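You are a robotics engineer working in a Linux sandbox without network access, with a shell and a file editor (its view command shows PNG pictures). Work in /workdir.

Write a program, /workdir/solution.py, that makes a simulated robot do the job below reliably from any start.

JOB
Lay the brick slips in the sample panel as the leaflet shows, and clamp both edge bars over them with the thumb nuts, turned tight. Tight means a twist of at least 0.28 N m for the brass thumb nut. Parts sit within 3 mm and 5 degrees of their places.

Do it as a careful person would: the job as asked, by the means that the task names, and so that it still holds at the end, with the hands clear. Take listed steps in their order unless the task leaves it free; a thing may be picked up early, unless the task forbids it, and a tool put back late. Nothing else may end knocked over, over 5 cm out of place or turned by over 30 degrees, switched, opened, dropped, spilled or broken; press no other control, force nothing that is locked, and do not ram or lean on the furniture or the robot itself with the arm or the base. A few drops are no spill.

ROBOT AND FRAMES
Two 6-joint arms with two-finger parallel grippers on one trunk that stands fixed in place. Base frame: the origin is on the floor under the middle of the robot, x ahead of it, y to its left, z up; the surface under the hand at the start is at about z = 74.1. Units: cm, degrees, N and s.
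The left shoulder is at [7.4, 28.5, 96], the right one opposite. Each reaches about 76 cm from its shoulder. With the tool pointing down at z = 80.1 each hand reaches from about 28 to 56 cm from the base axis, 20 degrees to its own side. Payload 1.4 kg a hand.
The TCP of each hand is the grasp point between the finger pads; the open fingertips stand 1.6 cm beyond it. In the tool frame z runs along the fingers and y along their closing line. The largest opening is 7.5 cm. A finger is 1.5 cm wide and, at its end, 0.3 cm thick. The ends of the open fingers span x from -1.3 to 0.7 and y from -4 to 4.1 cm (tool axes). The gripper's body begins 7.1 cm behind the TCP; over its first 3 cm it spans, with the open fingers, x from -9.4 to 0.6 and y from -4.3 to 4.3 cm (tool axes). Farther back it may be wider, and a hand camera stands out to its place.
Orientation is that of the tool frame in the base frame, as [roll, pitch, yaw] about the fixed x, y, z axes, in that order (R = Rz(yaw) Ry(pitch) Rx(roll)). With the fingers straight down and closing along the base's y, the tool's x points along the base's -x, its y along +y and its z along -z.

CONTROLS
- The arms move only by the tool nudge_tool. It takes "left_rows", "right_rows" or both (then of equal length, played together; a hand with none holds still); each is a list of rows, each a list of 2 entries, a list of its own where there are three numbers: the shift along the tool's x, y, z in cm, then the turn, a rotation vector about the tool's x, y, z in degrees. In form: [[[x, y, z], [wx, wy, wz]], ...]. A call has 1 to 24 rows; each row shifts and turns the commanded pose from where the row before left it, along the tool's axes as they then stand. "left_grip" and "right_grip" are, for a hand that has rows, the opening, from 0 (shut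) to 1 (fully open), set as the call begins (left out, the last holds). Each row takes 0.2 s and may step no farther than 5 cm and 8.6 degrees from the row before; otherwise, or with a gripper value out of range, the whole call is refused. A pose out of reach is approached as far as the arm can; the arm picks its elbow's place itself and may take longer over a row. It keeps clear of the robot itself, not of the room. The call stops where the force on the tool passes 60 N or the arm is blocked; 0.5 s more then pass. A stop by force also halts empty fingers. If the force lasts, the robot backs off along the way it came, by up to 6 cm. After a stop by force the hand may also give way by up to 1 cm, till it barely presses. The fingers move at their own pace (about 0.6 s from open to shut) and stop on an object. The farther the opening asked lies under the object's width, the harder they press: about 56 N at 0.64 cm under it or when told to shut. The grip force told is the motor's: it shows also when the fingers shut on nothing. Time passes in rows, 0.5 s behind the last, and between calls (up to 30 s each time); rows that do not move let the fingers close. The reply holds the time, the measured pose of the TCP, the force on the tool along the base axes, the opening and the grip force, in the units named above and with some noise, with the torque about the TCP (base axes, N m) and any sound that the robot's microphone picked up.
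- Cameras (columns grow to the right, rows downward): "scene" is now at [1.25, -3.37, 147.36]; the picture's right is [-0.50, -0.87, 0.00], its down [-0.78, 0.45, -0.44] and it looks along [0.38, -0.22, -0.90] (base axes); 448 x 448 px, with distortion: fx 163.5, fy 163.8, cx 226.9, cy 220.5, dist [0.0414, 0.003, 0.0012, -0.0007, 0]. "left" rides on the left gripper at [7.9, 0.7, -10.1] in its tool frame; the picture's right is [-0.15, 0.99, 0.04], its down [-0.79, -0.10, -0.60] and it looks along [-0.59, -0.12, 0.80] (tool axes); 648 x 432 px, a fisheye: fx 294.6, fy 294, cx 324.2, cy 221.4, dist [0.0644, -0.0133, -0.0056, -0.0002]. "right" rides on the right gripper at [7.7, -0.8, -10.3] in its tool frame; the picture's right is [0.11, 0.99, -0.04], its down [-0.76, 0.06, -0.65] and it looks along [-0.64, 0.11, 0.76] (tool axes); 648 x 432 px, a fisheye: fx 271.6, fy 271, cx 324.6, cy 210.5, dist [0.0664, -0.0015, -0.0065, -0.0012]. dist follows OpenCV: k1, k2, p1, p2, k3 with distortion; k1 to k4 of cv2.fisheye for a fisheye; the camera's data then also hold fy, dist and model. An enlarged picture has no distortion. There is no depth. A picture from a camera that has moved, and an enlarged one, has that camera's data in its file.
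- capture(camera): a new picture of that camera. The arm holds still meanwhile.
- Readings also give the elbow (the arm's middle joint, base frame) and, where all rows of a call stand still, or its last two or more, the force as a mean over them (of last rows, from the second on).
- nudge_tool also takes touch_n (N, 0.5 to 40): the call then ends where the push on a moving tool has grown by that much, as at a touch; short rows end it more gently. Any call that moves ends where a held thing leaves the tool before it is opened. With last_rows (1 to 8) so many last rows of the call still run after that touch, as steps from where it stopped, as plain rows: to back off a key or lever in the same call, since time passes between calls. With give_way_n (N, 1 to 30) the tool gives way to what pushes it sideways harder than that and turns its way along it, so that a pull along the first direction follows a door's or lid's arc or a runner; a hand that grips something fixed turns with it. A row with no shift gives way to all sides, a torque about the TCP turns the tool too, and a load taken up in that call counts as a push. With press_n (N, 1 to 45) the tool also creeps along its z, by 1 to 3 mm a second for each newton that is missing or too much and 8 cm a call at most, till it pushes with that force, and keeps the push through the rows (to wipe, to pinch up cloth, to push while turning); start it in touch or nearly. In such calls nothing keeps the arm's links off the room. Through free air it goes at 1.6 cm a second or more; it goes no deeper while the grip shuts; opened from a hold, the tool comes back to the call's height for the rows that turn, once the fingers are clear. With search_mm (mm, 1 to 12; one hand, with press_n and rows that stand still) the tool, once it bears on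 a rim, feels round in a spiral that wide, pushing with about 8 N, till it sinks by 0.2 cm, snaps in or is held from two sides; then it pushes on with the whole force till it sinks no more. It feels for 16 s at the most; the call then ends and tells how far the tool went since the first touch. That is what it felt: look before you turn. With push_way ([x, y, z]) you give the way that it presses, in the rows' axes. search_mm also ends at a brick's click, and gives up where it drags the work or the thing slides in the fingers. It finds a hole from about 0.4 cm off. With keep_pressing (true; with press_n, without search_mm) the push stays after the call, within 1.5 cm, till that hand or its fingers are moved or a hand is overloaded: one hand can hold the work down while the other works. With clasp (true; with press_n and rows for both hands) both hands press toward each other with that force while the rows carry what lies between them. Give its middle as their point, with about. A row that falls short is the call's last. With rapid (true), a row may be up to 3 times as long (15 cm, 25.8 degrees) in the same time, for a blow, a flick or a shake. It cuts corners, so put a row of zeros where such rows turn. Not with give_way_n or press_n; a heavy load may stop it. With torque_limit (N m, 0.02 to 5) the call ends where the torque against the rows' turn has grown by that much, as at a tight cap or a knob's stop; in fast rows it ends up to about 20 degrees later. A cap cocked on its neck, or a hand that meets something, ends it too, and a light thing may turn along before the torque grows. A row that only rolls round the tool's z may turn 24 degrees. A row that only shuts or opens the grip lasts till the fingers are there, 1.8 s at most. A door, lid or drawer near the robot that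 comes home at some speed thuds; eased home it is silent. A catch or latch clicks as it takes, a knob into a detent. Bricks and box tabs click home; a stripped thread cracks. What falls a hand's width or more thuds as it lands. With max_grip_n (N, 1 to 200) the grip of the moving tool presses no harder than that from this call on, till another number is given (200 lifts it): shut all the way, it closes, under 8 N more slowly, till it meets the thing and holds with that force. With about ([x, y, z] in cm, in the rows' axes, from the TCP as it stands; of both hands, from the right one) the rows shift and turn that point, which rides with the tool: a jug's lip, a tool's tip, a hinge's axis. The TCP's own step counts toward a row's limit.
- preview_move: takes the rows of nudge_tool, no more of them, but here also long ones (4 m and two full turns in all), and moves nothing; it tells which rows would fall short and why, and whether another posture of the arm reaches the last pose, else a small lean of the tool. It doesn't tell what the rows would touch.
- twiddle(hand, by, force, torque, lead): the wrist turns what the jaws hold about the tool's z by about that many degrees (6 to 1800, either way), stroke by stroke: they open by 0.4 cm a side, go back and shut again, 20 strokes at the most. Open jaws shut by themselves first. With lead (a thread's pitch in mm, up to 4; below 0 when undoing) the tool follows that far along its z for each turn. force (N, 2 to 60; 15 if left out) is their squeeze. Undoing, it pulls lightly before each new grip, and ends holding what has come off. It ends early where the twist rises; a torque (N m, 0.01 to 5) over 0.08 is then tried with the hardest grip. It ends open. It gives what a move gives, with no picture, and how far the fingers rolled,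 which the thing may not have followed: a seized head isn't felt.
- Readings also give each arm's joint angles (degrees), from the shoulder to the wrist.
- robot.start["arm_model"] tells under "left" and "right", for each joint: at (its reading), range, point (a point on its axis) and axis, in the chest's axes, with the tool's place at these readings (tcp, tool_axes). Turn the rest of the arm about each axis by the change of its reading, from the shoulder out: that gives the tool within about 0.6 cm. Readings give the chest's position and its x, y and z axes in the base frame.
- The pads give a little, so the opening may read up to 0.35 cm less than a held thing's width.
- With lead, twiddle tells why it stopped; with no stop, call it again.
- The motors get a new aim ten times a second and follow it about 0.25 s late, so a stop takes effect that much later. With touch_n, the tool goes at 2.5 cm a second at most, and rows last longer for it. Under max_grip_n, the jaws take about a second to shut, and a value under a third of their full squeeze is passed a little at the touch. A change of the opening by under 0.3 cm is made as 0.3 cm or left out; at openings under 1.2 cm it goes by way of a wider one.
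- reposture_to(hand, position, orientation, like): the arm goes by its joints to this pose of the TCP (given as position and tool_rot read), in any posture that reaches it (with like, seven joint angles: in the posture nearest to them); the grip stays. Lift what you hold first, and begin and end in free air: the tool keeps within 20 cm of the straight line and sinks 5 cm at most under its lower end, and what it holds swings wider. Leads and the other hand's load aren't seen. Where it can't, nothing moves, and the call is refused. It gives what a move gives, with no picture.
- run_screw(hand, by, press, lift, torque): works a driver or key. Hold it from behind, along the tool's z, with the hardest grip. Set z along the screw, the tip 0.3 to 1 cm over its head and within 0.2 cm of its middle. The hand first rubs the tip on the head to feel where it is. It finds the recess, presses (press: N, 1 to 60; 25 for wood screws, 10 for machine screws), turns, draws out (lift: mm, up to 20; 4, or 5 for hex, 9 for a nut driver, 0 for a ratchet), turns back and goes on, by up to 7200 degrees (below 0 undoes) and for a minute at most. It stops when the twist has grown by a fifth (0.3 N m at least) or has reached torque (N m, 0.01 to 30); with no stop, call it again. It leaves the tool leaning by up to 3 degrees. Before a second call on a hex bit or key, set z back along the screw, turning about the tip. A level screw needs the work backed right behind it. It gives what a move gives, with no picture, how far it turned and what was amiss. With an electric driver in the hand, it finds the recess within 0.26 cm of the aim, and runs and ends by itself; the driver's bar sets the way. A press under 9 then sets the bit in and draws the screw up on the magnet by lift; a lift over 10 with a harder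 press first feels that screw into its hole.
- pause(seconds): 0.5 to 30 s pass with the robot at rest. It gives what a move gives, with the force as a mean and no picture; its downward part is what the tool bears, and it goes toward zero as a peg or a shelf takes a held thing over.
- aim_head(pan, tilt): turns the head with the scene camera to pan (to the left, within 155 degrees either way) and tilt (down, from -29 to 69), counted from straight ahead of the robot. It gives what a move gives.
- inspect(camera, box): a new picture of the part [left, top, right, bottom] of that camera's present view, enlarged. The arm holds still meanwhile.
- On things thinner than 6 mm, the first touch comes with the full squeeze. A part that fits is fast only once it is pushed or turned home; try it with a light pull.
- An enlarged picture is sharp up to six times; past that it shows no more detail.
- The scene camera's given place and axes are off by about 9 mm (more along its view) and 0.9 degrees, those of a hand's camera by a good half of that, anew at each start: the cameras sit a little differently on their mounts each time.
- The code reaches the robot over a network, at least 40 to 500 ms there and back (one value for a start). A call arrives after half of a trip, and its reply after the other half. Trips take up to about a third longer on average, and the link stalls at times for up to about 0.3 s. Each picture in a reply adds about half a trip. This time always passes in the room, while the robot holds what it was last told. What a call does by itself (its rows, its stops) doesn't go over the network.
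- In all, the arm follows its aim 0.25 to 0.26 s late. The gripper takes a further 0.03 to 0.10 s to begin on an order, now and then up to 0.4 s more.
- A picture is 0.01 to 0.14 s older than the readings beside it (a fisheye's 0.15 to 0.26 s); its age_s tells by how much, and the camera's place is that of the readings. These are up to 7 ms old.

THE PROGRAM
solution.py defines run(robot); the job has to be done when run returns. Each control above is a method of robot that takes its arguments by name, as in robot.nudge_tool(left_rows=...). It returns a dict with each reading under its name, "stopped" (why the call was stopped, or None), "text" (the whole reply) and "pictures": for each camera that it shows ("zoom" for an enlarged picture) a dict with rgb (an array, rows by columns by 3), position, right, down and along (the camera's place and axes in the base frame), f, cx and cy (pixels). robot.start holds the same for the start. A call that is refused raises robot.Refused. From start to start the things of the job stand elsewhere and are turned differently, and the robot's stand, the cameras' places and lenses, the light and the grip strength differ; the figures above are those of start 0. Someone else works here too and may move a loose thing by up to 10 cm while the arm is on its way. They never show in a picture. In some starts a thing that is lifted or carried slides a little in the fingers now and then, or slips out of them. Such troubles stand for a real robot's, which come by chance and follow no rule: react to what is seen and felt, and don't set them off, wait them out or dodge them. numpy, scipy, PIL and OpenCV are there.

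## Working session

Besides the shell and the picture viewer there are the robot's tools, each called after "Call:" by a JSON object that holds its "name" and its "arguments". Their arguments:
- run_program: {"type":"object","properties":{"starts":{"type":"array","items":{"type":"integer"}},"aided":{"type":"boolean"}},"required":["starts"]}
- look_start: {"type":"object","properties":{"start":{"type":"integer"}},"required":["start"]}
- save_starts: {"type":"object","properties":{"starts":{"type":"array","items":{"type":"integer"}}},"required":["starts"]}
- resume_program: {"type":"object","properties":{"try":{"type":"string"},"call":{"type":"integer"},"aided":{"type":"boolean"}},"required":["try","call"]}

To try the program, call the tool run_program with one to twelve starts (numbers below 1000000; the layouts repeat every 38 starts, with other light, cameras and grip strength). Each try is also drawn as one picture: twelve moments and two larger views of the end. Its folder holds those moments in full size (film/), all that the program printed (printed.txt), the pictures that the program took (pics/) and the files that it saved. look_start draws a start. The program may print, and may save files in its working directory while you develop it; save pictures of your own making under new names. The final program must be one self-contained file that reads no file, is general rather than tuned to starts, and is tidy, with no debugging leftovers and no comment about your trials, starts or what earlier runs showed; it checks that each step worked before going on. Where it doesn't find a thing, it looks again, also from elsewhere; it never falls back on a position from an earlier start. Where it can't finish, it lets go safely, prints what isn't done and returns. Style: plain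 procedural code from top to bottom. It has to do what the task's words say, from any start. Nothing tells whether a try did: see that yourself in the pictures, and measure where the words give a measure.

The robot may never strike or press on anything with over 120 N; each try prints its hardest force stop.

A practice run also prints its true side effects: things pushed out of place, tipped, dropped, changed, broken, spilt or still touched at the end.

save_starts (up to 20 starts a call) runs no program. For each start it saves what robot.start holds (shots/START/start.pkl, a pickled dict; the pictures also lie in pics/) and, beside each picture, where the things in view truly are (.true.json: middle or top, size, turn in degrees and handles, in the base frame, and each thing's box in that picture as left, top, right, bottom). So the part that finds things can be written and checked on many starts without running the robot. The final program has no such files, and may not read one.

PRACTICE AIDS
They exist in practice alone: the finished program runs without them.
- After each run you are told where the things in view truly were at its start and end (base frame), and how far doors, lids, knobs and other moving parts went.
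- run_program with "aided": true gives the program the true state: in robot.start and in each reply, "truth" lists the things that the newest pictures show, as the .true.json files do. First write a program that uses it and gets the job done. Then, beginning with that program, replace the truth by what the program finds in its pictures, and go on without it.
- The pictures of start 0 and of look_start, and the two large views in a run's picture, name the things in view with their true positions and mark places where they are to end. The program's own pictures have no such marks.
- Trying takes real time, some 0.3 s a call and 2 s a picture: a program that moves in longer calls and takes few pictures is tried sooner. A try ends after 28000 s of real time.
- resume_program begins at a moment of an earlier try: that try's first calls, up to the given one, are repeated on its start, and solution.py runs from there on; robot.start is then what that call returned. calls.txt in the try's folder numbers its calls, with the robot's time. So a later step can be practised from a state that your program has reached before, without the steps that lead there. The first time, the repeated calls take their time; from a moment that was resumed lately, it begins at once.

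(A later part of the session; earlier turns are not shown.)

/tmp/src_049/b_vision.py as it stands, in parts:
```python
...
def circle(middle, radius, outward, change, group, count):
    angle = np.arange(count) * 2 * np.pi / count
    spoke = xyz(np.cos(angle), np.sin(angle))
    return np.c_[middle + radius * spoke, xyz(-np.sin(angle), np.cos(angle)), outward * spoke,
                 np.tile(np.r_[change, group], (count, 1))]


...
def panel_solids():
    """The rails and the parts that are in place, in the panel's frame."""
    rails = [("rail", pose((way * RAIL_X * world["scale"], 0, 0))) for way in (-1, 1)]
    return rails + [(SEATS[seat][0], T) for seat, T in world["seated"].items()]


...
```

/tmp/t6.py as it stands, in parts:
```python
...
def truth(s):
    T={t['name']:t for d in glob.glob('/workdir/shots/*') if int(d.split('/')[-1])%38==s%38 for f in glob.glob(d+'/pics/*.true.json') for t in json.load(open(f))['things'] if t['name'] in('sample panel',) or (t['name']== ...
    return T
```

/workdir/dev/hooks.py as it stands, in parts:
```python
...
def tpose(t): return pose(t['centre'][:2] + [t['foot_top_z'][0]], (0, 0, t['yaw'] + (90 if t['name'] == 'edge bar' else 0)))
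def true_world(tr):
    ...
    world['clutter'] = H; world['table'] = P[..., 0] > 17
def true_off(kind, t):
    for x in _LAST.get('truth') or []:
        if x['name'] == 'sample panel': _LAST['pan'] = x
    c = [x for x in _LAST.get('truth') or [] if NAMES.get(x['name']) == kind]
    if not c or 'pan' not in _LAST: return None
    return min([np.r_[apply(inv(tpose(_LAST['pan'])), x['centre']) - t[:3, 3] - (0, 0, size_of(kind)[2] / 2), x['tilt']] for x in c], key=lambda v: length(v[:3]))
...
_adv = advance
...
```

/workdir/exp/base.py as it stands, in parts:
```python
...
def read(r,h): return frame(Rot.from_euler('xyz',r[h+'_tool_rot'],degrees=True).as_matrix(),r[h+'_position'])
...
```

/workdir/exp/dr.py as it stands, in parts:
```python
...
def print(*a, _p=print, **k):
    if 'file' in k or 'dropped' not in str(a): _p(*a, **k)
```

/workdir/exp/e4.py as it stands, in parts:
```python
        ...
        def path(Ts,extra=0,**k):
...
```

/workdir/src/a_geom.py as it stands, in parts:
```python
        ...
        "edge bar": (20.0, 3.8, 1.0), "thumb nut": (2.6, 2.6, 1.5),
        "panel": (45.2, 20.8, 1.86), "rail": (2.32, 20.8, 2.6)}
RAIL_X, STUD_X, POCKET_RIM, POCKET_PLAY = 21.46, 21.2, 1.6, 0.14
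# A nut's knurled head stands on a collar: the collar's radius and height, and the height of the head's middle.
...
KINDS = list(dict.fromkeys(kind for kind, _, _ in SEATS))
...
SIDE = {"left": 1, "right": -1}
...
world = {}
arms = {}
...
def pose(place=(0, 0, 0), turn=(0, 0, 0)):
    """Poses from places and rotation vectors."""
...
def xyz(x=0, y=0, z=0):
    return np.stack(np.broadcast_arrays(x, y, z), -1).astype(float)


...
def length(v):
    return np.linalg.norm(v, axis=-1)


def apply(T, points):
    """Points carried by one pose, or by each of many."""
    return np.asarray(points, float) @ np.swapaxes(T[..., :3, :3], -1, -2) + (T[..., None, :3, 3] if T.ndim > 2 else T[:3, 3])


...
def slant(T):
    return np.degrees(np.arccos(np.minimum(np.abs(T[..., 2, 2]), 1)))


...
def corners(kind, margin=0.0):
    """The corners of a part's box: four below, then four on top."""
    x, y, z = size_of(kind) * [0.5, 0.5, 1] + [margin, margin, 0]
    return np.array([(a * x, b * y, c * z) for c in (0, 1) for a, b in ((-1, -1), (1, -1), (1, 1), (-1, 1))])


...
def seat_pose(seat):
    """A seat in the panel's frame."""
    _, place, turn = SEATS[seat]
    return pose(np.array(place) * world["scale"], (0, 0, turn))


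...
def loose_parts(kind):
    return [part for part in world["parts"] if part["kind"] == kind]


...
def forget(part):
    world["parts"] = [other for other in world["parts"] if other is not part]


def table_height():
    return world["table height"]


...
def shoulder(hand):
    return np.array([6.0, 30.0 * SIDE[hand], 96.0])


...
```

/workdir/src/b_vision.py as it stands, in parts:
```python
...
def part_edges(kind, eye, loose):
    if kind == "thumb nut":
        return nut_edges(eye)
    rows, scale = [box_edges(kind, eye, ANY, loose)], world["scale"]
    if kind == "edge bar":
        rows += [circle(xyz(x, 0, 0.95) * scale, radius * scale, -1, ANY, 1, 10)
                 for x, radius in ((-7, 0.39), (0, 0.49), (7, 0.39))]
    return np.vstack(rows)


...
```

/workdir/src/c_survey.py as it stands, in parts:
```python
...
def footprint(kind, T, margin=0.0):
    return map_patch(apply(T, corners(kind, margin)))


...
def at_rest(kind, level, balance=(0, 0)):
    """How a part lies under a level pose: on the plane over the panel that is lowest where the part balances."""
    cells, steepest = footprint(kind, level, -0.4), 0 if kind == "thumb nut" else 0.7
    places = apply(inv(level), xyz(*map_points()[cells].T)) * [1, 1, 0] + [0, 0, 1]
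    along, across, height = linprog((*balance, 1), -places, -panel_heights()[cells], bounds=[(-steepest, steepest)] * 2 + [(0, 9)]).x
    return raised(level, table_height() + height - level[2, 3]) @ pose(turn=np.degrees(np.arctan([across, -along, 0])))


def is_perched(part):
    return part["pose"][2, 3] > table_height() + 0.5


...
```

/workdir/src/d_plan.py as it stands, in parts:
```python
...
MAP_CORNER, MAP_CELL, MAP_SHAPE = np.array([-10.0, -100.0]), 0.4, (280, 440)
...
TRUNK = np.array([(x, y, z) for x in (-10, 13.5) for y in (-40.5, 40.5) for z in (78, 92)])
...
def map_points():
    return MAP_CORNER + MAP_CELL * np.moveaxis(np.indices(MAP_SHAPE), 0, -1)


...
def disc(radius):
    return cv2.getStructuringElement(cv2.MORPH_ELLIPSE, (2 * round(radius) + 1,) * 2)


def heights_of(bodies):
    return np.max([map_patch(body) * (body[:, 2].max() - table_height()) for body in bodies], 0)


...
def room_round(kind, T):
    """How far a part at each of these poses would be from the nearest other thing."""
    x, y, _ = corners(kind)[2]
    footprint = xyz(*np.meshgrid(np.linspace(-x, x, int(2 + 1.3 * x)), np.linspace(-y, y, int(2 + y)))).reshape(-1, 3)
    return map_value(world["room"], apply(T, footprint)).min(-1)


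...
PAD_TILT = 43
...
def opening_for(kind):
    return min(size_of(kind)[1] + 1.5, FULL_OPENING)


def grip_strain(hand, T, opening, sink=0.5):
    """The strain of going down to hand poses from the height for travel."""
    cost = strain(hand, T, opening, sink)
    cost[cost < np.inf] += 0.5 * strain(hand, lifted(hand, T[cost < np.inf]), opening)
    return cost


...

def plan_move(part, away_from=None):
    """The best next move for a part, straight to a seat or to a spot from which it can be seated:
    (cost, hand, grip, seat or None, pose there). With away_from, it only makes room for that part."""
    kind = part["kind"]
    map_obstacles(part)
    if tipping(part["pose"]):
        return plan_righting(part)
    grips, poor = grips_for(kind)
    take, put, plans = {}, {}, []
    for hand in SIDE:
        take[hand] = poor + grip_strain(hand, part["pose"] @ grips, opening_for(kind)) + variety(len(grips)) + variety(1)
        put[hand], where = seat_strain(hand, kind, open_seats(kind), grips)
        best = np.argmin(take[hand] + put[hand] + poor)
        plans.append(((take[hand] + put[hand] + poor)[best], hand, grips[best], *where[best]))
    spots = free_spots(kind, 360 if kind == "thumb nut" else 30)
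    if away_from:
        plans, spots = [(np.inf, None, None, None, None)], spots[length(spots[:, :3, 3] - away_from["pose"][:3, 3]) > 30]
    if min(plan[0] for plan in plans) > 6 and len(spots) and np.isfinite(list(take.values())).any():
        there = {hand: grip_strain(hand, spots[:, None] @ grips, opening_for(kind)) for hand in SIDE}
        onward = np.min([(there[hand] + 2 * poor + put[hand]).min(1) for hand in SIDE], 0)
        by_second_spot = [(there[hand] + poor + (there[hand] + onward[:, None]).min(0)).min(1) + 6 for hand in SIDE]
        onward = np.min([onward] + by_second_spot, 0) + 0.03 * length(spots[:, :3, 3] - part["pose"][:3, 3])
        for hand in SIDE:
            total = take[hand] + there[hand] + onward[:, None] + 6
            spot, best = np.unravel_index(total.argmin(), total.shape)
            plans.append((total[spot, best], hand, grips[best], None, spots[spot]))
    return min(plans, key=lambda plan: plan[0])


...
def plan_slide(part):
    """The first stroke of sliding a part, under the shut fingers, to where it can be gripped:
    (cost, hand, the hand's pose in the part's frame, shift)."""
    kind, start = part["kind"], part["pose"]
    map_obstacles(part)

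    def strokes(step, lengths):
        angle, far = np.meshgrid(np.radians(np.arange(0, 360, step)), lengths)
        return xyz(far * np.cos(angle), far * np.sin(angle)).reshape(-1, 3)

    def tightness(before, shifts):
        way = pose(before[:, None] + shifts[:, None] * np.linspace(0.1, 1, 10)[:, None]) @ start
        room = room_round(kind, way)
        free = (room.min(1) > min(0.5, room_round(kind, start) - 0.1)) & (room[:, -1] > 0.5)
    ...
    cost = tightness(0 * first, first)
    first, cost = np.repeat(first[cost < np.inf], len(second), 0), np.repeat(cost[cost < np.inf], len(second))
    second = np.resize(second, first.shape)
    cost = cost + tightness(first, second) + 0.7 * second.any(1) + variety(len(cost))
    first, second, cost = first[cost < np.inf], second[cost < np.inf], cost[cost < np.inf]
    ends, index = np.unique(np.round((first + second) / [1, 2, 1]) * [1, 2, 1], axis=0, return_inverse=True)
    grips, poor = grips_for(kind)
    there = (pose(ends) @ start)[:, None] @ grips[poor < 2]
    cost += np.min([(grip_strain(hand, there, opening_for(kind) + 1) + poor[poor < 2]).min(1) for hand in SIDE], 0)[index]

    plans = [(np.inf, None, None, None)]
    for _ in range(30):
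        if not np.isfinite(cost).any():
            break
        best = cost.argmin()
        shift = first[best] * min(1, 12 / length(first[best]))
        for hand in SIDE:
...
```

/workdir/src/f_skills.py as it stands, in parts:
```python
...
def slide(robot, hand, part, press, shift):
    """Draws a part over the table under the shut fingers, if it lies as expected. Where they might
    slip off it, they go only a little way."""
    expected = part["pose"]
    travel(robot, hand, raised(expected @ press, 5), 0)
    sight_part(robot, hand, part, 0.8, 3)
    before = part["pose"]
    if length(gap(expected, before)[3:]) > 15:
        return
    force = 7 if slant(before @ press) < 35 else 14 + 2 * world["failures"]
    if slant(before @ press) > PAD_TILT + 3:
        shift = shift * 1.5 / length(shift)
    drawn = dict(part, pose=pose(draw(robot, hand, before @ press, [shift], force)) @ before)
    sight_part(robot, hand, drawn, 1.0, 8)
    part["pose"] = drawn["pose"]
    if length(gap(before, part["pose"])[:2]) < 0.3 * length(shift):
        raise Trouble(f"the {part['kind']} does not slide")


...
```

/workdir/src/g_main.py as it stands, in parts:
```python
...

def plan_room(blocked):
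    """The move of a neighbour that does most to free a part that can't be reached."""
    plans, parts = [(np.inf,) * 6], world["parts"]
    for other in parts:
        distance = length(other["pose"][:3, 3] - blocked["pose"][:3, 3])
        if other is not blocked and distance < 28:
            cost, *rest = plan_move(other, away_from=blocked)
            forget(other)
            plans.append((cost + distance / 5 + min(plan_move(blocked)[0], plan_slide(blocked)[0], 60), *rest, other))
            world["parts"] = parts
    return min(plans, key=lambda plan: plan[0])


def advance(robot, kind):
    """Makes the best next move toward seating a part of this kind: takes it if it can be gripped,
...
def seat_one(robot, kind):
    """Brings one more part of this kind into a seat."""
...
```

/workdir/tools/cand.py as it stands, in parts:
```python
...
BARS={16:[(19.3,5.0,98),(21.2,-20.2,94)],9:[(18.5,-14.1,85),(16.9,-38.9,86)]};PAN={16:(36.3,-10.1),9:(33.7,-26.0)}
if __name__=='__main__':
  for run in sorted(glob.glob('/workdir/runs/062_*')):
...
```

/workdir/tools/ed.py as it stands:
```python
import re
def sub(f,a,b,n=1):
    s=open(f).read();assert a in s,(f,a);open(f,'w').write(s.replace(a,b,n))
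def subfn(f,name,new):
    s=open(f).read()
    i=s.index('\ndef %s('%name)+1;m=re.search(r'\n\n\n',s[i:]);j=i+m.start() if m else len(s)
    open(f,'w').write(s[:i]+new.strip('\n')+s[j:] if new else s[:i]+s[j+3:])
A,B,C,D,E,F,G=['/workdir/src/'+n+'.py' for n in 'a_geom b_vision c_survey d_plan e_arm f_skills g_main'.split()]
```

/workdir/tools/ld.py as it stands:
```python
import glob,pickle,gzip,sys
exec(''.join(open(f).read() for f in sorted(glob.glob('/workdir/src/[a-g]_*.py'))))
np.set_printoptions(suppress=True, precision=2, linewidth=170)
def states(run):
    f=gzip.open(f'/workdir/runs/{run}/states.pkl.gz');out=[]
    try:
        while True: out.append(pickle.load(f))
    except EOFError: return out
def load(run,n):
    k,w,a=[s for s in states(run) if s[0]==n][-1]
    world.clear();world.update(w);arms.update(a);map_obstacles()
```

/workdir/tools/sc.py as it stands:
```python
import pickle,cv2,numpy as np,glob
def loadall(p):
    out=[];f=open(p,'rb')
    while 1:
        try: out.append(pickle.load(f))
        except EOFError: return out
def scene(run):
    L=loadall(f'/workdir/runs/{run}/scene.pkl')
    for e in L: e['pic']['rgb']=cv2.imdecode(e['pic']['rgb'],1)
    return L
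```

```bash
cd /workdir && for s in 505 506; do echo == $s; grep -E "DROPPED|SIGHT|TROUBLE in seat_one|SEATED|PICKED|SETDOWN|SLID|STOP|MISSING" runs/068_start$s/out.txt | sed -E 's/SURVEY.*MISSING/SURVEY MISSING/' | cut -c1-190 | grep -B5 -A3 -E "TROUBLE in seat_one (the|no)"; done; ls shots | wc -l
```

```text
== 505
[140 t277] TROUBLE in seat_one dropped
[151 t302] SIGHT #131-135 guess [ 1.54 19.55  3.33] yaw 105 tilt 4 | got [ 1.52 19.36  4.17] yaw 108 tilt 16 | true [ 1.6 19.4  4.3] 108.0 18
[153 t304] SIGHT #136-140 guess [ 1.52 19.36  4.17] yaw 108 tilt 16 | got [ 1.48 19.35  4.16] yaw 108 tilt 18 | true [ 1.6 19.4  4.3] 108.0 18
[155 t306] SIGHT #141-145 guess [ 1.48 19.35  4.16] yaw 108 tilt 18 | got [ 1.68 19.26  4.2 ] yaw 108 tilt 18 | true [ 1.6 19.4  4.3] 108.0 18
[162 t315] PICKED left yellow slip 7 vs plan [-0.07 -0.01 -0.07 -0.26  0.14  0.25] open 5.73 5.799999999999999
[269 t404] TROUBLE in seat_one the yellow slip does not go into its place
[277 t417] SETDOWN left 6 [50. 27.]
[286 t438] SIGHT #262-262 guess [ 2.83 40.37  0.76] yaw 0 tilt 0 | got [ 2.96 40.69  0.55] yaw 0 tilt 0 | true [ 3.  40.5  0.8] -180.0 0
[288 t440] SIGHT #263-263 guess [ 2.96 40.69  0.55] yaw 0 tilt 0 | got [ 3.1  40.66  0.61] yaw 0 tilt 0 | true [ 3.  40.5  0.8] -180.0 0
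--
[604 t1025] PICKED left half slip 4 vs plan [-0.12  0.02  0.17 -0.02  0.06  0.4 ] open 5.7 5.799999999999999
[607 t1033] DROPPED half slip [ 3.63 23.72  7.86]
[607 t1033] TROUBLE in seat_one dropped
[615 t1044] SURVEY MISSING
[636 t1116] SIGHT #398-401 guess [ 0.79 27.01  0.76] yaw 87 tilt 0 | got [ 2.33 26.22  0.91] yaw 96 tilt 1 | true [ 1.7 26.4  2.4] -92.0 20
[636 t1116] TROUBLE in seat_one the half slip is not where it was
[644 t1128] SURVEY MISSING
[664 t1194] SIGHT #402-421 guess [ -6.97 -17.6    3.42] yaw 94 tilt 0 | got [ -5.31 -16.51   2.86] yaw 95 tilt 19 | true [ -5.4 -16.1   2. ] 96.0 0
[664 t1194] TROUBLE in seat_one the half slip is not where it was
[672 t1205] SURVEY MISSING
[702 t1298] TROUBLE in seat_one no loose half slip is in sight
[708 t1307] SURVEY MISSING
[740 t1421] TROUBLE in seat_one no loose half slip is in sight
[746 t1429] SURVEY MISSING
[775 t1525] SIGHT #422-426 guess [ 1.84 27.45  2.17] yaw 105 tilt 18 | got [ 1.72 26.33  2.26] yaw 88 tilt 20 | true [ 1.7 26.4  2.4] -92.0 20
[778 t1532] SIGHT #427-431 guess [ 1.72 26.33  2.26] yaw 88 tilt 20 | got [ 1.72 26.51  2.15] yaw 88 tilt 20 | true [ 1.7 26.4  2.4] -92.0 20
--
[840 t1641] SIGHT #459-478 guess [-4.18 18.11  3.16] yaw 164 tilt 0 | got [-4.28 18.21  3.58] yaw 164 tilt 17 | true [-4.4 18.1  3.8] 74.0 16
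[845 t1661] SIGHT #479-479 guess [-16.32 -10.16   0.51] yaw 97 tilt 0 | got [-16.25 -10.34   0.36] yaw 97 tilt 0 | true [-16.3 -10.2   0.5] 7.0 0
[847 t1663] SIGHT #480-480 guess [-16.25 -10.34   0.36] yaw 97 tilt 0 | got [-16.23 -10.3    0.37] yaw 97 tilt 0 | true [-16.3 -10.2   0.5] 7.0 0
[851 t1668] PICKED right edge bar 4 vs plan [-0.04 -0.01  0.04  0.12 -0.44 -0.33] open 3.81 3.866666666666666
[870 t1690] SEATED right 9 19 [-0.   -0.01 -0.    0.03 -0.    0.1 ] true [-3.11  2.48  0.65 16.  ]
[888 t1727] TROUBLE in seat_one the edge bar is not where it was
[899 t1752] SIGHT #525-529 guess [-3.92 19.01  3.16] yaw 174 tilt 0 | got [-4.12 19.12  3.56] yaw 174 tilt 16 | true [-4.1 19.   3.8] 84.0 16
[901 t1755] SIGHT #530-534 guess [-4.12 19.12  3.56] yaw 174 tilt 16 | got [-4.1  19.14  3.69] yaw 174 tilt 17 | true [-4.1 19.   3.8] 84.0 16
[908 t1767] SIGHT #535-554 guess [-5.9  27.76  3.69] yaw 174 tilt 17 | got [-4.58 24.68  0.23] yaw -174 tilt 6 | true [-4.2 19.1  3.8] 84.0 17
[908 t1767] TROUBLE in seat_one the edge bar is not where it was
[919 t1793] SIGHT #555-574 guess [-3.97 19.11  3.16] yaw 174 tilt 0 | got [-4.12 19.2   3.62] yaw 174 tilt 18 | true [-4.2 19.1  3.8] 84.0 17
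[921 t1797] SIGHT #575-594 guess [-4.12 19.2   3.62] yaw 174 tilt 18 | got [-4.07 19.1   3.61] yaw 174 tilt 17 | true [-4.2 19.1  3.8] 84.0 17
[928 t1809] SIGHT #595-614 guess [-5.14 27.75  3.61] yaw 174 tilt 17 | got [-1.49 24.85 -0.19] yaw -177 tilt 12 | true [-6.2 25.2  2.7] 22.0 12
[928 t1809] TROUBLE in seat_one the edge bar is not where it was
[939 t1834] SIGHT #615-619 guess [-6.18 25.05  2.62] yaw 120 tilt 13 | got [-6.17 25.1   2.36] yaw 113 tilt 13 | true [-6.2 25.2  2.7] 22.0 12
[941 t1836] SIGHT #620-624 guess [-6.17 25.1   2.36] yaw 113 tilt 13 | got [-6.05 25.07  2.48] yaw 112 tilt 12 | true [-6.2 25.2  2.7] 22.0 12
[947 t1844] PICKED left edge bar 6 vs plan [ 0.05  0.01  0.24  0.14 -0.38 -0.13] open 3.84 3.866666666666666
== 506
[237 t516] PICKED left red slip 4 vs plan [-0.03 -0.    0.21 -0.35 -0.27  0.16] open 6.12 6.16
[240 t525] DROPPED red slip [ 0.94 21.16  9.21]
[240 t525] TROUBLE in seat_one dropped
[251 t555] SIGHT #174-178 guess [-3.66 24.92  3.55] yaw 102 tilt 15 | got [-3.76 25.28  3.68] yaw 98 tilt 6 | true [-3.9 25.2  3.6] -81.0 6
[253 t558] SIGHT #179-183 guess [-3.76 25.28  3.68] yaw 98 tilt 6 | got [-3.67 25.37  3.79] yaw 98 tilt 6 | true [-3.9 25.2  3.6] -81.0 6
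[264 t573] TROUBLE in seat_one the fingers do not get round the red slip
[275 t604] SIGHT #184-188 guess [-3.66 24.95  3.55] yaw 102 tilt 15 | got [-3.75 25.3   3.7 ] yaw 98 tilt 6 | true [-3.8 25.2  3.6] -81.0 6
[277 t607] SIGHT #189-193 guess [-3.75 25.3   3.7 ] yaw 98 tilt 6 | got [-3.68 25.35  3.73] yaw 98 tilt 6 | true [-3.8 25.2  3.6] -81.0 6
[288 t622] TROUBLE in seat_one the fingers do not get round the red slip
[299 t653] SIGHT #194-198 guess [-3.66 24.96  3.54] yaw 102 tilt 15 | got [-3.67 25.34  3.68] yaw 98 tilt 6 | true [-3.8 25.2  3.6] -81.0 6
[301 t655] SIGHT #199-203 guess [-3.67 25.34  3.68] yaw 98 tilt 6 | got [-3.68 25.39  3.72] yaw 98 tilt 6 | true [-3.8 25.2  3.6] -81.0 6
[307 t665] PICKED right red slip 6 vs plan [ 0.14  0.01  0.29  0.03 -0.25 -0.17] open 6.12 6.16
--
[534 t1128] SLID right half slip 10 [-0.61 -1.37  0.  ] [ 52.8  -55.27]
[542 t1140] PICKED right half slip 4 vs plan [-0.    0.03  0.06 -0.17 -0.37  0.4 ] open 6.08 6.16
[545 t1150] DROPPED half slip [ 9.07 -5.85  8.28]
[545 t1150] TROUBLE in seat_one dropped
[556 t1175] SIGHT #306-310 guess [ 9.07 -5.84  3.62] yaw 47 tilt 0 | got [ 8.55 -5.91  3.52] yaw 48 tilt 1 | true [ 8.6 -5.9  3.7] -131.0 0
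[556 t1175] TROUBLE in seat_one the half slip is not where it was
[564 t1187] SURVEY MISSING
[585 t1268] SIGHT #311-315 guess [ 8.61 -6.02  3.62] yaw 48 tilt 0 | got [ 8.61 -5.88  3.53] yaw 48 tilt 0 | true [ 8.6 -5.9  3.7] -131.0 0
[587 t1270] SIGHT #316-320 guess [ 8.61 -5.88  3.53] yaw 48 tilt 0 | got [ 8.58 -5.87  3.58] yaw 48 tilt 0 | true [ 8.6 -5.9  3.7] -131.0 0
43
```

```bash
cd /workdir && ls runs/*/states.pkl.gz | wc -l; ls runs/*/states.pkl.gz | cut -d/ -f2 | tr '\n' ' '; ls shots | tr '\n' ' '; cat tools/truth.py; nproc; free -g; df -h . | tail -1; ls runs/068_start507; cat tools/sv.py | head -40
```

```text
99
033_start2 033_start3 033_start7 033_start8 036_start13 036_start17 036_start2 036_start26 036_start33 036_start34 036_start7 036_start9 038_start12 038_start16 038_start26 038_start32 038_start33 038_start34 038_start6 038_start9 041_start0 041_start1 041_start3 041_start32 041_start4 041_start5 041_start6 041_start9 042_start10 042_start11 042_start32 042_start6 042_start8 042_start9 044_start10 046_start10 047_start10 048_start0 048_start1 048_start10 048_start11 048_start17 048_start3 048_start4 048_start5 049_start14 049_start15 049_start18 049_start19 049_start20 049_start21 049_start22 049_start23 049_start24 051_start19 051_start25 051_start27 051_start28 051_start29 051_start30 051_start31 051_start35 051_start36 051_start37 054_start101 054_start25 054_start53 054_start56 054_start60 054_start74 056_start101 056_start120 056_start133 056_start147 056_start160 056_start178 056_start56 056_start60 057_start101 058_start101 059_start101 059_start205 059_start218 059_start231 059_start244 059_start257 063_start1001 063_start1002 063_start1005 063_start1007 063_start1009 068_start501 068_start502 068_start503 068_start504 068_start505 068_start506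 068_start507 068_start508 0 1 10 1013 1015 1019 11 12 13 14 15 16 17 18 19 2 20 21 22 23 24 25 26 27 28 29 3 30 31 32 33 34 35 36 37 38 39 4 5 6 7 8 9 import json,glob
def truth(s):
    T={}
    for c in ('scene','left','right'):
        for t in json.load(open(f'/workdir/shots/{s}/pics/000_{c}.true.json'))['things']:
            T[(t['name'],tuple(t.get('centre',t.get('top'))))]=t
    return list(T.values())
2
               total        used        free      shared  buff/cache   available
Mem:               3           0           3           0           0           3
Swap:              0           0           0
/dev/vda        252G   17G   65G  21% /
calls.txt
cases.pkl
film
film.png
fits.pkl
out.txt
pics
printed.txt
scene.pkl
solution.py
states.pkl.gz
surveys.pkl.gz
import sys,glob,pickle,time
sys.path.insert(0,'/workdir/tools')
from sc import *; from mont import mont; from truth import truth
for f in sorted(glob.glob('/workdir/src/[a-g]_*.py')): exec(compile(open(f).read(),f,'exec'))
heading=lambda T: np.degrees(np.arctan2(T[..., 1, 0], T[..., 0, 0]))
np.set_printoptions(suppress=True,precision=2,linewidth=170)
NAMES = {'yellow brick slip': 'yellow slip', 'red brick slip': 'red slip', 'brown half slip': 'half slip', 'edge bar': 'edge bar', 'brass thumb nut': 'thumb nut'}
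def tpose(t): return pose(t['centre'][:2] + [t['foot_top_z'][0]], (0, 0, t['yaw'] + (90 if t['name'] == 'edge bar' else 0)))
RUNS={}
for r in sorted(glob.glob('/workdir/runs/*/scene.pkl')):
    r=r.split('/')[-2]
    if 33<=int(r[:3])<=35: RUNS[int(r.split('start')[1])]=r
def case(s,k=0):
    L=scene(RUNS[s] if isinstance(s,int) else s)
    tr={}
    for e in L[k:k+(4 if k==0 else 3)]:
        for t in e['truth'] or []:
            if 'centre' in t: tr[(t['name'],tuple(t['centre']))]=t
    return [e['pic'] for e in L[k:k+3]],list(tr.values())
def fresh():
    world.clear();world.update({"scale": 1.0, "table height": 74.1, "parts": [], "seated": {}, "slack": set(), "clutter": np.zeros(MAP_SHAPE),"table": map_points()[...,0]>25});map_obstacles()
def setup(s,k=0):
    global head_view
    import os
    fresh();pics,tr=case(s);world['head error']=np.eye(4)
    head_view=lambda r: plan_view([dict(q,camera=world['head error']@q['camera']) for q in map(prepared,pics)])
    pan=[t for t in tr if t['name']=='sample panel'][0]
    fn=f'/tmp/pan_{s}.pkl'
    if os.path.exists(fn): world.update(pickle.load(open(fn,'rb')))
    else: find_panel(None);pickle.dump(world,open(fn,'wb'))
    v=head_view(None);world['table tint']=table_colour(v)-top_colour(v,'panel',world['panel'])
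    if not os.environ.get('ROUGH'): set_scale(pan['size'][0]/45.2)
    P=tpose(pan);map_obstacles()
    if P[:3,0]@world['panel'][:3,0]<0: P=P@pose(turn=(0,0,180))
    if k: pics,tr=case(s,k)
    r=world['scale']/(pan['size'][0]/45.2);out=[]
    for t in tr:
        if t['name'] in NAMES:
            T=inv(P)@tpose(t);T[:3,3]*=r;out.append((NAMES[t['name']],world['panel']@T))
    return out
```

```bash
cd /workdir && cp -r src /tmp/src_before68 && cat > /tmp/e1.py <<'P'
exec(open('/workdir/tools/ed.py').read())
subfn(G,'plan_room','''
def plan_room(blocked):
    """The move of a neighbour that does most to free a part that can't be reached."""
    plans, parts, middle = [(np.inf,) * 6], world["parts"], blocked["pose"][:3, 3]
    for radius in (30, 45):
        for other in parts:
            distance = length(other["pose"][:3, 3] - middle)
            cost, *rest = plan_move(other, (middle, radius)) if 0 < distance < radius - 2 else [np.inf]
            if cost < np.inf:
                world["parts"] = [dict(part, pose=rest[-1]) if part is other else part for part in parts]
                plans.append((cost + distance / 5 + min(plan_move(blocked)[0], plan_slide(blocked)[0], 60), *rest, other))
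                world["parts"] = parts
    return min(plans, key=lambda plan: plan[0])
''')
sub(D,'def plan_move(part, away_from=None):','def plan_move(part, out_of=None):')
sub(D,'With away_from, it only makes room for that part."""','With out_of, a middle and a radius, it only leaves that circle."""')
sub(D,'''    if away_from:
        plans, spots = [(np.inf, None, None, None, None)], spots[length(spots[:, :3, 3] - away_from["pose"][:3, 3]) > 30]''',
'''    if out_of:
        plans, spots = [(np.inf, None, None, None, None)], spots[length(spots[:, :3, 3] - out_of[0]) > out_of[1]]''')
sub(A,'"rail": (2.32, 20.8, 2.6)}','"rail": (2.32, 20.8, 2.6), "stud": (1.2, 1.2, 4.35)}')
sub(A,'RAIL_X, STUD_X, POCKET_RIM, POCKET_PLAY = 21.46, 21.2, 1.6, 0.14','RAIL_X, STUD_X, PIN_Y, POCKET_RIM, POCKET_PLAY = 21.46, 21.2, 7.0, 1.6, 0.14')
sub(B,'((-7, 0.39), (0, 0.49), (7, 0.39))','((-PIN_Y, 0.39), (0, 0.49), (PIN_Y, 0.39))')
subfn(D,'panel_heights','''
def panel_heights(with_studs=False):
    studs = [("stud", pose(xyz(x, y) * world["scale"])) for x in (-STUD_X, STUD_X) for y in (-PIN_Y, 0, PIN_Y)]
    solids = panel_solids() + [("panel", np.eye(4))] + studs * with_studs
    return heights_of([apply(world["panel"] @ T, corners(kind)) for kind, T in solids])
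''')
subfn(D,'map_obstacles','''
def map_obstacles(without=None, level=0.0):
    """Maps the height of everything over the table, as it is and with a margin round it, and the
    distance to what is higher than the level."""
    loose = [apply(part["pose"], corners(part["kind"])) for part in world["parts"] if part is not without]
    shoulders = [shoulder(hand) + xyz((-4, 4, 4, -4), (-4, -4, 4, 4), 4) for hand in SIDE]
    heights = np.maximum(heights_of(loose + shoulders + [TRUNK]), world["clutter"])
    if "panel" in world:
        heights = np.maximum(heights, panel_heights(with_studs=True))
    world["heights"], world["heights with margin"] = heights, cv2.dilate(heights, disc(1.6 / MAP_CELL))
    world["room"] = (cv2.distanceTransform(np.uint8(heights <= level), cv2.DIST_L2, 5) - 0.5) * MAP_CELL
''')
sub(D,'''def grip_strain(hand, T, opening, sink=0.5):''','''def berth_for(kind):
    """The width that has to be free for the open fingers. After a failed step they are given more."""
    return opening_for(kind) + 0.5 * (world["failures"] % 4)


def grip_strain(hand, T, opening, sink=0.5):''')
sub(D,'poor + grip_strain(hand, part["pose"] @ grips, opening_for(kind)) + variety','poor + grip_strain(hand, part["pose"] @ grips, berth_for(kind)) + variety')
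sub(D,'grip_strain(hand, there, opening_for(kind) + 1)','grip_strain(hand, there, berth_for(kind) + 1)')
sub(D,'''    kind, start = part["kind"], part["pose"]
    map_obstacles(part)
''','''    kind, start = part["kind"], part["pose"]
    map_obstacles(part, is_perched(part) * (start[2, 3] - table_height() + 0.5))
''')
P
python3 /tmp/e1.py
cat > tools/simplan.py <<'P'
# simplan.py first last : plans whole jobs with ideal skills + noise
exec(open('/workdir/tools/ld.py').read())
import os,time,json
sys.path.insert(0,'/workdir/tools');from truth import truth
NAMES = {'yellow brick slip': 'yellow slip', 'red brick slip': 'red slip', 'brown half slip': 'half slip', 'edge bar': 'edge bar', 'brass thumb nut': 'thumb nut'}
_h=open('/workdir/dev/hooks.py').read();_LAST={};exec(_h[_h.index('def tpose'):_h.index('def true_off')])
if not os.path.exists('/workdir/dev/cals.pkl'):
    cals=[]
    for r in sorted(glob.glob('/workdir/runs/*/states.pkl.gz')):
        r=r.split('/')[-2]
        if int(r[:3])<48: continue
        n,w,a=states(r)[0]
        pan=[t for t in truth(int(r.split('start')[1])%38) if t['name']=='sample panel'][0]
        cals.append(dict(run=r,scale=w['scale'],z=w['table height'],d=w['panel'][:2,3]-pan['centre'][:2],arms={h:dict(errors=a[h]['errors'],mount=a[h]['mount']) for h in a}))
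    pickle.dump(cals,open('/workdir/dev/cals.pkl','wb'))
cals=pickle.load(open('/workdir/dev/cals.pkl','rb'))
O=[];C=[0]
_bp=best_plan
def best_plan(p,parts):
    r=_bp(p,parts);C[0]=r[0]
    if p is plan_room: O.append('ROOM')
    return r
def park_all(*a,**k): pass
def approach(*a): return True
def pick_up(r,h,part,grip): forget(part);arms[h]['load']=part
def set_down(r,h,t): world['parts'].append(dict(kind=arms[h]['load']['kind'],pose=t@pose(xyz(*rng.normal(0,.3,2)),xyz(z=rng.normal(0,1)))));O.append('s%.0f,'%C[0])
def seat_load(r,h,seat,t=None): world['seated'][seat]=seat_pose(seat);O.append('%s%.0f,'%(h[0].upper(),C[0]))
screw_on=seat_load
def slide(r,h,part,press,shift):
    if slant(press)>PAD_TILT+3: shift=shift*1.5/length(shift)
    part['pose']=pose(shift)@part['pose']@pose(xyz(*rng.normal(0,.2,2)),xyz(z=rng.normal(0,1)));O.append('d%.0f/%.0f@%.0f,'%(length(shift),C[0],slant(press)))
def setup(s):
    global rng
    rng=np.random.default_rng(s);c=cals[rng.integers(len(cals))];tr=truth(s%38)
    pan=[t for t in tr if t['name']=='sample panel'][0];s0=pan['size'][0]/45.2
    if not any('leaflet' in t['name'] for t in tr):
        P=tpose(pan);w=P[:2,1]*np.sign(P[0,1])
        tr.append(dict(name='leaflet',centre=[*(P[:2,3]+33*w),86],foot_top_z=[0,0],yaw=pan['yaw'],size=[42,19,26]))
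    for t in tr:
        if 'centre' in t: t['centre']=[t['centre'][0]+c['d'][0],t['centre'][1]+c['d'][1],0];t['foot_top_z']=[c['z'],0]
    world.clear();world['scale']=c['scale'];true_world(tr)
    for p in world['parts']: world['clutter'][footprint(p['kind'],p['pose'],1.0)]=0
    world['table']&=map_points()[...,1]>world['panel'][1,3]-50
    world.update(failures=0,chance=np.random.default_rng(0))
    for h in SIDE: arms[h]=dict(c['arms'][h],barred=[])
    if rng.random()<.5:
        p=world['parts'][rng.integers(len(world['parts']))];map_obstacles(p)
        for _ in range(50):
            a=rng.uniform(0,7);T=pose(rng.uniform(4,10)*xyz(np.cos(a),np.sin(a)))@p['pose']
            if room_round(p['kind'],T)>.8 and 22<T[0,3]<68: p['pose']=T;O.append('moved '+p['kind'][0]);break
    return c
def job(s):
    O.clear();t=time.time();c=setup(s)
    for kind in KINDS:
        O.append(' '+kind[0].upper()+':')
        while loose_parts(kind):
            for world['failures'] in range(5):
                try: seat_one(None,kind);break
                except Trouble as e:
                    O.append('!'+str(e)[:8]);world['parts']=KEEP[0]
            else: O.append(' STUCK');print(s,s%38,c['run'],''.join(O),flush=True);return
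    print(s,s%38,''.join(O),'%.0fs'%(time.time()-t),flush=True)
KEEP=[0];_adv=advance
def advance(r,kind):
    KEEP[0]=list(world['parts']);_adv(r,kind);KEEP[0]=list(world['parts'])
if __name__=='__main__' and len(sys.argv)>2:
    for s in range(*map(int,sys.argv[1:])): job(s)
P
export OMP_NUM_THREADS=1 OPENBLAS_NUM_THREADS=1; time python3 tools/simplan.py 13 14; (python3 tools/simplan.py 0 38 > /tmp/sp0.txt 2>&1 &) ; timeout 500 python3 tools/simplan.py 38 76 > /tmp/sp1.txt 2>&1; cat /tmp/sp0.txt /tmp/sp1.txt
```

```text
13 13  Y:R-1,ROOMs15,d11/8@15,d3/4@15,R4, R:L2,s8,R2, H:L-2,L-1,R-1,R6, E:R-3,R9, T:L-3,s6,R-3, 6s
0 0 moved h Y:R-1,R2, R:R-0,R7, H:R1,L5,R9,d11/3@30,R2, E:R-1,R9, T:R-2,R5, 5s
1 1  Y:R-1,L-0, R:R0,R2, H:L-2,L3,d11/3@30,R-1,d12/5@43,R1, E:R-3,L-2, T:s7,R-3,s10,L-2, 6s
2 2 moved r Y:R-1,L0, R:L4,d2/1@0,R0, H:R7,L10,d12/7@43,L4,d5/7@43,R10, E:R-3,L3, T:R-2,L2, 7s
3 3 moved y Y:L-1,R-0, R:R-0,L1, H:L-2,R-0,R8,R13, E:L-2,d12/7@15,d11/4@15,R-3, T:R-3,L-3, 6s
4 4  Y:R-1,R2, R:R0,R0, H:L-0,R2,R3,R10, E:d3/4@0,R0,d12/7@15,R9, T:R-1,s10,L1, 6s
5 5  Y:R-1,R3, R:R-0,L2, H:L-2,R-2,R0,d12/8@43,L8, E:L0,d12/8@15,d8/4@0,R-3, T:R-3,s6,L-3, 5s
6 6 054_start101 moved h Y:R-1,L2, R:R-0,d12/17@0,d11/8@0,R0, H:L-2,R1,d11/4@30,R-1,ROOMs70,ROOMs72,ROOMs73,ROOM!no half ROOM!no half ROOM!no half ROOM!no half ROOM!no half  STUCK
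7 7  Y:R-1,L0, R:R0,s7,R1, H:L-2,L6,d12/5@43,d5/2@15,R-2,d11/6@30,d11/3@30,R-2, E:R-3,R6, T:R0,s11,L-3, 5s
8 8  Y:R-1,R3, R:R1,s7,R1, H:L0,L2,R9,d12/7@43,R5, E:R-3,L-2, T:s7,L-3,s9,R-3, 7s
9 9 moved t Y:R-1,L1, R:R0,R1, H:L-2,R-0,L1,R2, E:d11/6@15,R-1,d12/6@15,R5, T:R-3,R4, 4s
10 10 moved t Y:R-1,L1, R:R0,L4, H:R-1,L2,L11,d11/3@30,R-2, E:R-2,R8, T:R-3,s10,L-1, 6s
11 11 moved y Y:R-1,L-0, R:R0,R4, H:L-1,R5,d12/5@43,R2,d12/8@43,d12/4@30,L2, E:R-3,L-3, T:s7,L-3,s7,R-3, 6s
12 12  Y:R-1,R2, R:R0,s7,R0, H:L-0,R2,R9,L10, E:R-3,R4, T:s8,R-3,s22,R5, 9s
13 13  Y:R-1,ROOMs15,d11/8@15,d3/4@15,R4, R:L2,s8,R2, H:L-2,L-1,R-1,R6, E:R-3,R9, T:L-3,s6,R-3, 5s
14 14 moved e Y:R-1,L-1, R:R-0,L5, H:R-2,L0,R0,L2, E:L-3,R-2, T:L-3,R-1, 1s
15 15  Y:R-1,L1, R:R-0,R1, H:L-1,L1,R4,d12/9@43,d12/5@30,R0, E:R-3,L-2, T:s7,R-3,s8,L-2, 5s
16 16 moved h Y:L-0,d2/1@0,R4, R:R0,R2, H:L-2,R-2,L-2,d8/3@15,R-2, E:d12/7@15,d12/4@15,R1,d12/12@30,d11/7@30,d8/2@15,L-3, T:R-3,s6,L-3, 6s
17 17 moved t Y:R-1,d5/6@15,L2, R:R-0,L3, H:L-2,L-1,R1,R5, E:R-1,d11/7@15,L1, T:L-0,s9,R-3, 4s
18 18  Y:R-1,L0, R:R1,L3, H:L-2,R0,L2,R10, E:R-3,L2, T:R-2,s8,L-2, 5s
19 19  Y:R-1,L0, R:R0,R5, H:L-2,R3,L5,d8/4@30,R0, E:R-2,L-2, T:s6,R-3,s16,R4, 5s
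20 20 moved r Y:R-1,L-1, R:R1,R2, H:L-0,R1,d11/3@30,R-1,d11/3@30,L-0, E:L2,R13, T:R-2,R6, 5s
21 21  Y:R-2,L-1, R:L1,R1, H:R-2,R-1,L8,d11/3@30,L-1, E:L-3,R-3, T:R-1,s11,L-3, 4s
22 22 moved h Y:R-1,L1, R:R0,R5, H:L-2,R-0,R8,d11/3@30,L6, E:R-3,L-2, T:s6,R-3,s16,s7,L-1, 8s
23 23  Y:R-1,R2, R:L2,s7,R1, H:R-2,L2,L4,d11/3@30,R-1, E:R-0,R7, T:R-3,R4, 3s
24 24 moved r Y:R-1,R2, R:R-0,s8,R1, H:L-1,R6,d11/3@30,s5,R-2,d12/6@43,R7, E:R-2,R6, T:R-3,s14,R4, 9s
25 25 moved y Y:R-1,L2, R:R0,R2, H:L-2,R-0,L11,d12/4@30,R0, E:R-3,R5, T:R2,s16,L-0, 6s
26 26 moved h Y:L-1,L8, R:R0,R1, H:R-1,L4,R6,d11/3@30,L-0, E:R-3,L-3, T:s7,R-3,s16,L-3, 5s
27 27  Y:R-1,L-1, R:R0,R1, H:L-2,L0,R3,R3, E:R-2,s15,L-2, T:R-3,L-1, 2s
28 28  Y:R-1,d8/2@15,L-0, R:R-0,R5, H:L-2,R0,d11/4@30,L0,d11/4@30,R-1, E:R-2,L2, T:R-1,s7,L-3, 7s
29 29  Y:R-1,L-0, R:R0,R7, H:L-1,R6,L11,d12/5@43,R4, E:R-3,L-2, T:s7,R-3,s13,L-2, 8s
30 30 moved r Y:d3/3@0,L-1,ROOMs25,d12/6@15,R5, R:R0,L4, H:L-2,R-2,L4,d12/5@43,R2, E:d8/2@15,L-3,d12/17@15,R2, T:R-2,R7, 8s
31 31 moved t Y:R-1,L-0, R:R0,s9,R3, H:L-2,R-1,L1,d12/4@30,R-1, E:R-3,L-3, T:R-1,s8,L-3, 4s
32 32  Y:R-0,R4, R:R0,R9, H:R-2,L-2,R-2,L1, E:d12/8@15,d8/3@0,R-3,d12/13@15,d12/9@30,d8/4@30,L-3, T:s4,R-3,s15,R4, 8s
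33 33  Y:R-1,L1, R:R0,R6, H:R-1,L4,d5/7@30,d2/5@15,R3,d12/19@30,d12/8@30,s22,R12, E:R-3,d2/1@0,L3, T:s8,R-3, 7s
34 34  Y:L-1,R-1, R:R-0,d5/4@0,R3, H:L-2,R-1,L1,R2, E:R1,d12/13@15,d12/8@15,s14,L-3, T:L-3,s7,R-3, 5s
35 35 moved h Y:R-1,L0, R:R0,L3, H:L-2,R-0,d11/3@30,L3,d12/5@43,R1, E:R-3,R5, T:R1,s8,L-3, 6s
36 36 moved r Y:L2,d2/2@0,R-1, R:R0,R3, H:L-2,R3,R7,L8, E:R-3,R6, T:L1,s7,R-3, 8s
37 37  Y:R-1,L-1, R:R0,R1, H:L-1,R2,R3,L11, E:R1,d12/5@15,R8, T:R-3, 6s
38 0 moved h Y:R-1,R2, R:R-0,R7, H:R1,R10,d8/3@30,R4,d11/3@30,L2, E:R-2,R7, T:R-2,R6, 6s
39 1  Y:R-1,L-1, R:R1,R2, H:L-2,L1,d11/3@30,R-2,d12/5@43,R1, E:R-3,L-1, T:s7,R-3,s10,L-2, 6s
40 2  Y:R-1,L2, R:R0,s8,R2, H:R7,d11/3@30,L-1,d11/7@43,R2,d12/8@43,L6, E:R-3,L-2, T:R-2,s7,L-1, 7s
41 3  Y:L-1,R-0, R:R-0,L1, H:L-2,R0,R9,R12, E:L-2,s14,R-1, T:R-3,L-3, 5s
42 4  Y:R-1,R2, R:R0,R1, H:L-1,R1,R2,R9, E:R5,d12/7@15,d3/3@15,L-0, T:R-2,R9, 4s
43 5 moved h Y:R-1,L-0, R:R-0,L2, H:L-2,R-2,d11/5@30,R-0,d12/7@43,L7, E:R0,d12/8@15,d11/4@0,R4, T:R-3,s7,L-3, 6s
44 6 057_start101  Y:R-1,L1, R:R-0,d12/17@0,d11/7@0,R0, H:L-2,R1,d12/6@43,d8/2@15,R-2,ROOMs70,ROOMs72,ROOM!no half ROOM!no half ROOM!no half ROOM!no half ROOM!no half  STUCK
45 7  Y:R-1,L1, R:R0,s7,R1, H:L-2,R1,L4,d12/4@30,R-0, E:R-3,R4, T:R-1,s9,L-2, 3s
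46 8 moved t Y:R-1,R3, R:L4,d3/1@0,R3, H:L-0,L2,R10,d12/7@43,R4, E:L-3,R-3, T:s8,L-3,s8,R-3, 7s
47 9  Y:R-1,L0, R:R0,R2, H:L-2,R-2,L1,R1, E:d12/6@15,R0,d12/11@30,d12/7@30,d8/3@15,L-3, T:R-3,s5,L-3, 4s
48 10  Y:R-1,L1, R:R-0,L3, H:R-2,L1,L9,d11/3@30,R-2, E:L-1,R4, T:R-3,s9,L-2, 5s
49 11  Y:R-1,L-0, R:R0,R5, H:L-2,R6,d12/5@43,R3,d12/8@43,d11/4@30,L2, E:R-3,L-2, T:s7,L-3,s8,R-3, 8s
50 12  Y:R-1,R2, R:R0,s7,R0, H:L-0,R1,R9,L10, E:R-3,R4, T:s8,R-3,s22,R5, 9s
51 13 moved t Y:R-2,ROOMs50,d12/8@15,d11/4@15,R2, R:L2,s9,R2, H:L-2,R-2,L-1,R5, E:L-0,d11/6@30,s17,R0, T:L-3,s7,R-3, 5s
52 14  Y:L-1,R-1, R:R-0,L5, H:R-2,L-1,R-0,L0, E:R-3,L-3, T:L-3,s7,R-3, 2s
53 15  Y:R-1,L0, R:R-0,R2, H:L-1,L1,R4,d12/9@43,d12/5@30,R1, E:R-3,L-2, T:s7,L-3,s9,R-3, 5s
54 16  Y:L-0,d2/1@0,R4, R:R0,R2, H:L-2,L-2,d3/1@0,R-2,d8/3@30,R-2, E:L7,d12/10@15,d11/7@15,d5/2@15,R4, T:R-3,s6,L-3, 6s
55 17  Y:R-0,d5/7@15,L2, R:R-0,L4, H:L-2,L0,R1,R4, E:R-1,d2/6@15,L2, T:s6,R-3,s15,s7,L-3, 5s
56 18 moved e Y:R-1,L-0, R:R0,L2, H:L-2,R-0,L2,R8, E:R-2,L2, T:R-2,s7,L-3, 5s
57 19 moved e Y:L-0,R0, R:L4,d1/1@0,R1, H:L-2,R3,L5,d5/4@30,R2, E:R-3,L-0, T:s7,L-3,s9,R-3, 5s
58 20  Y:L-1,R-1, R:R2,d3/3@15,R3, H:L-0,R1,d11/3@30,R-2,d11/3@30,L-1, E:R3,d12/4@15,R8, T:R-2,s5,L-3, 6s
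59 21  Y:R-1,L-1, R:L0,R1, H:R-2,R-1,L4,d8/3@30,L-0, E:L-3,R-3, T:R-3,s7,L-3, 3s
60 22 moved r Y:R-2,L-0, R:R0,R4, H:L-2,R-1,L3,R9, E:R-3,L-3, T:L-0,s9,R-3, 5s
61 23  Y:R-1,R2, R:L2,s7,R1, H:R-1,L2,L3,d12/4@43,R-0, E:R-2,R6, T:R-2,s7,L-2, 4s
62 24  Y:R-1,R4, R:R-0,s7,R1, H:L-1,R6,d11/3@30,s5,R-2,d12/6@43,R7, E:R-2,R7, T:R-3,s13,R4, 8s
63 25  Y:R-1,L3, R:R0,R2, H:L-2,R-1,d12/4@30,R-1,d12/5@43,L10, E:R-3,R5, T:R-1,s16,L2, 6s
64 26 054_start60  Y:L-1,L9, R:R0,R3, H:L-1,R-1,L6,R7, E:R-3,L-3, T:s8,R-3,ROOM!no thumbROOM!no thumbROOM!no thumbROOM!no thumbROOM!no thumb STUCK
65 27  Y:R-2,L-1, R:R0,R1, H:L-2,L-1,R2,R3, E:R-1,d12/5@15,R11, T:R-3,L-2, 3s
66 28  Y:R-1,d8/2@15,L0, R:R0,R7, H:L-2,R2,d11/3@30,L0,d12/5@43,R0, E:R-3,L3, T:s7,L-3,s7,R-3, 8s
67 29 moved h Y:R-1,L0, R:R0,s9,R2, H:L0,R7,d12/4@30,L3,d12/5@43,d5/2@15,R-1, E:R-3,L-2, T:s8,R-3,s16,s6,L-2, 11s
68 30  Y:d3/3@0,L-1,ROOMs71,ROOMs26,d11/9@15,R2, R:R0,L4, H:L-2,R-1,L1,d12/6@43,d5/3@30,R-1, E:d8/3@15,L-3,d12/18@15,d11/10@15,R0, T:R-2,R8, 11s
69 31  Y:R-1,L-1, R:R1,s10,R4, H:L-2,R-0,L0,d12/4@30,R1, E:R-3,L-3, T:R1,s10,L-3, 4s
70 32  Y:R-1,R3, R:R0,L7, H:R-2,R-2,L-1,L2, E:d12/8@15,d8/4@15,R-2,d12/10@15,d11/7@30,d8/3@15,L-3, T:R-3,s14,R4, 6s
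71 33  Y:R-1,L3, R:R0,L2, H:R-2,L9,d2/4@15,R1,d12/21@30,d12/10@30,d5/2@15,s17,R10, E:R-3,d2/1@0,L4, T:s6,R-3, 9s
72 34 moved t Y:L-1,R-1, R:R-0,d8/7@0,R3, H:L-3,R-2,R2,L2, E:L5,d12/21@30,d12/13@30,d12/8@15,s17,R-1, T:L-3,s6,R-3, 6s
73 35 moved h Y:R-1,L1, R:R0,L4, H:L-2,R-1,d8/2@30,L4,d12/5@43,R1, E:R-3,R5, T:R-1,s8,L-2, 6s
74 36  Y:R-1,L2, R:R0,R1, H:L-1,R3,R6,L6, E:R-3,R5, T:L1,R2, 4s
75 37  Y:R-2,L-1, R:R0,d8/2@0,L1, H:L-2,R1,R2,L9, E:L1,d12/6@15,R-0, T:R-3, 6s
real	0m8.068s
user	0m7.195s
sys	0m0.383s
```

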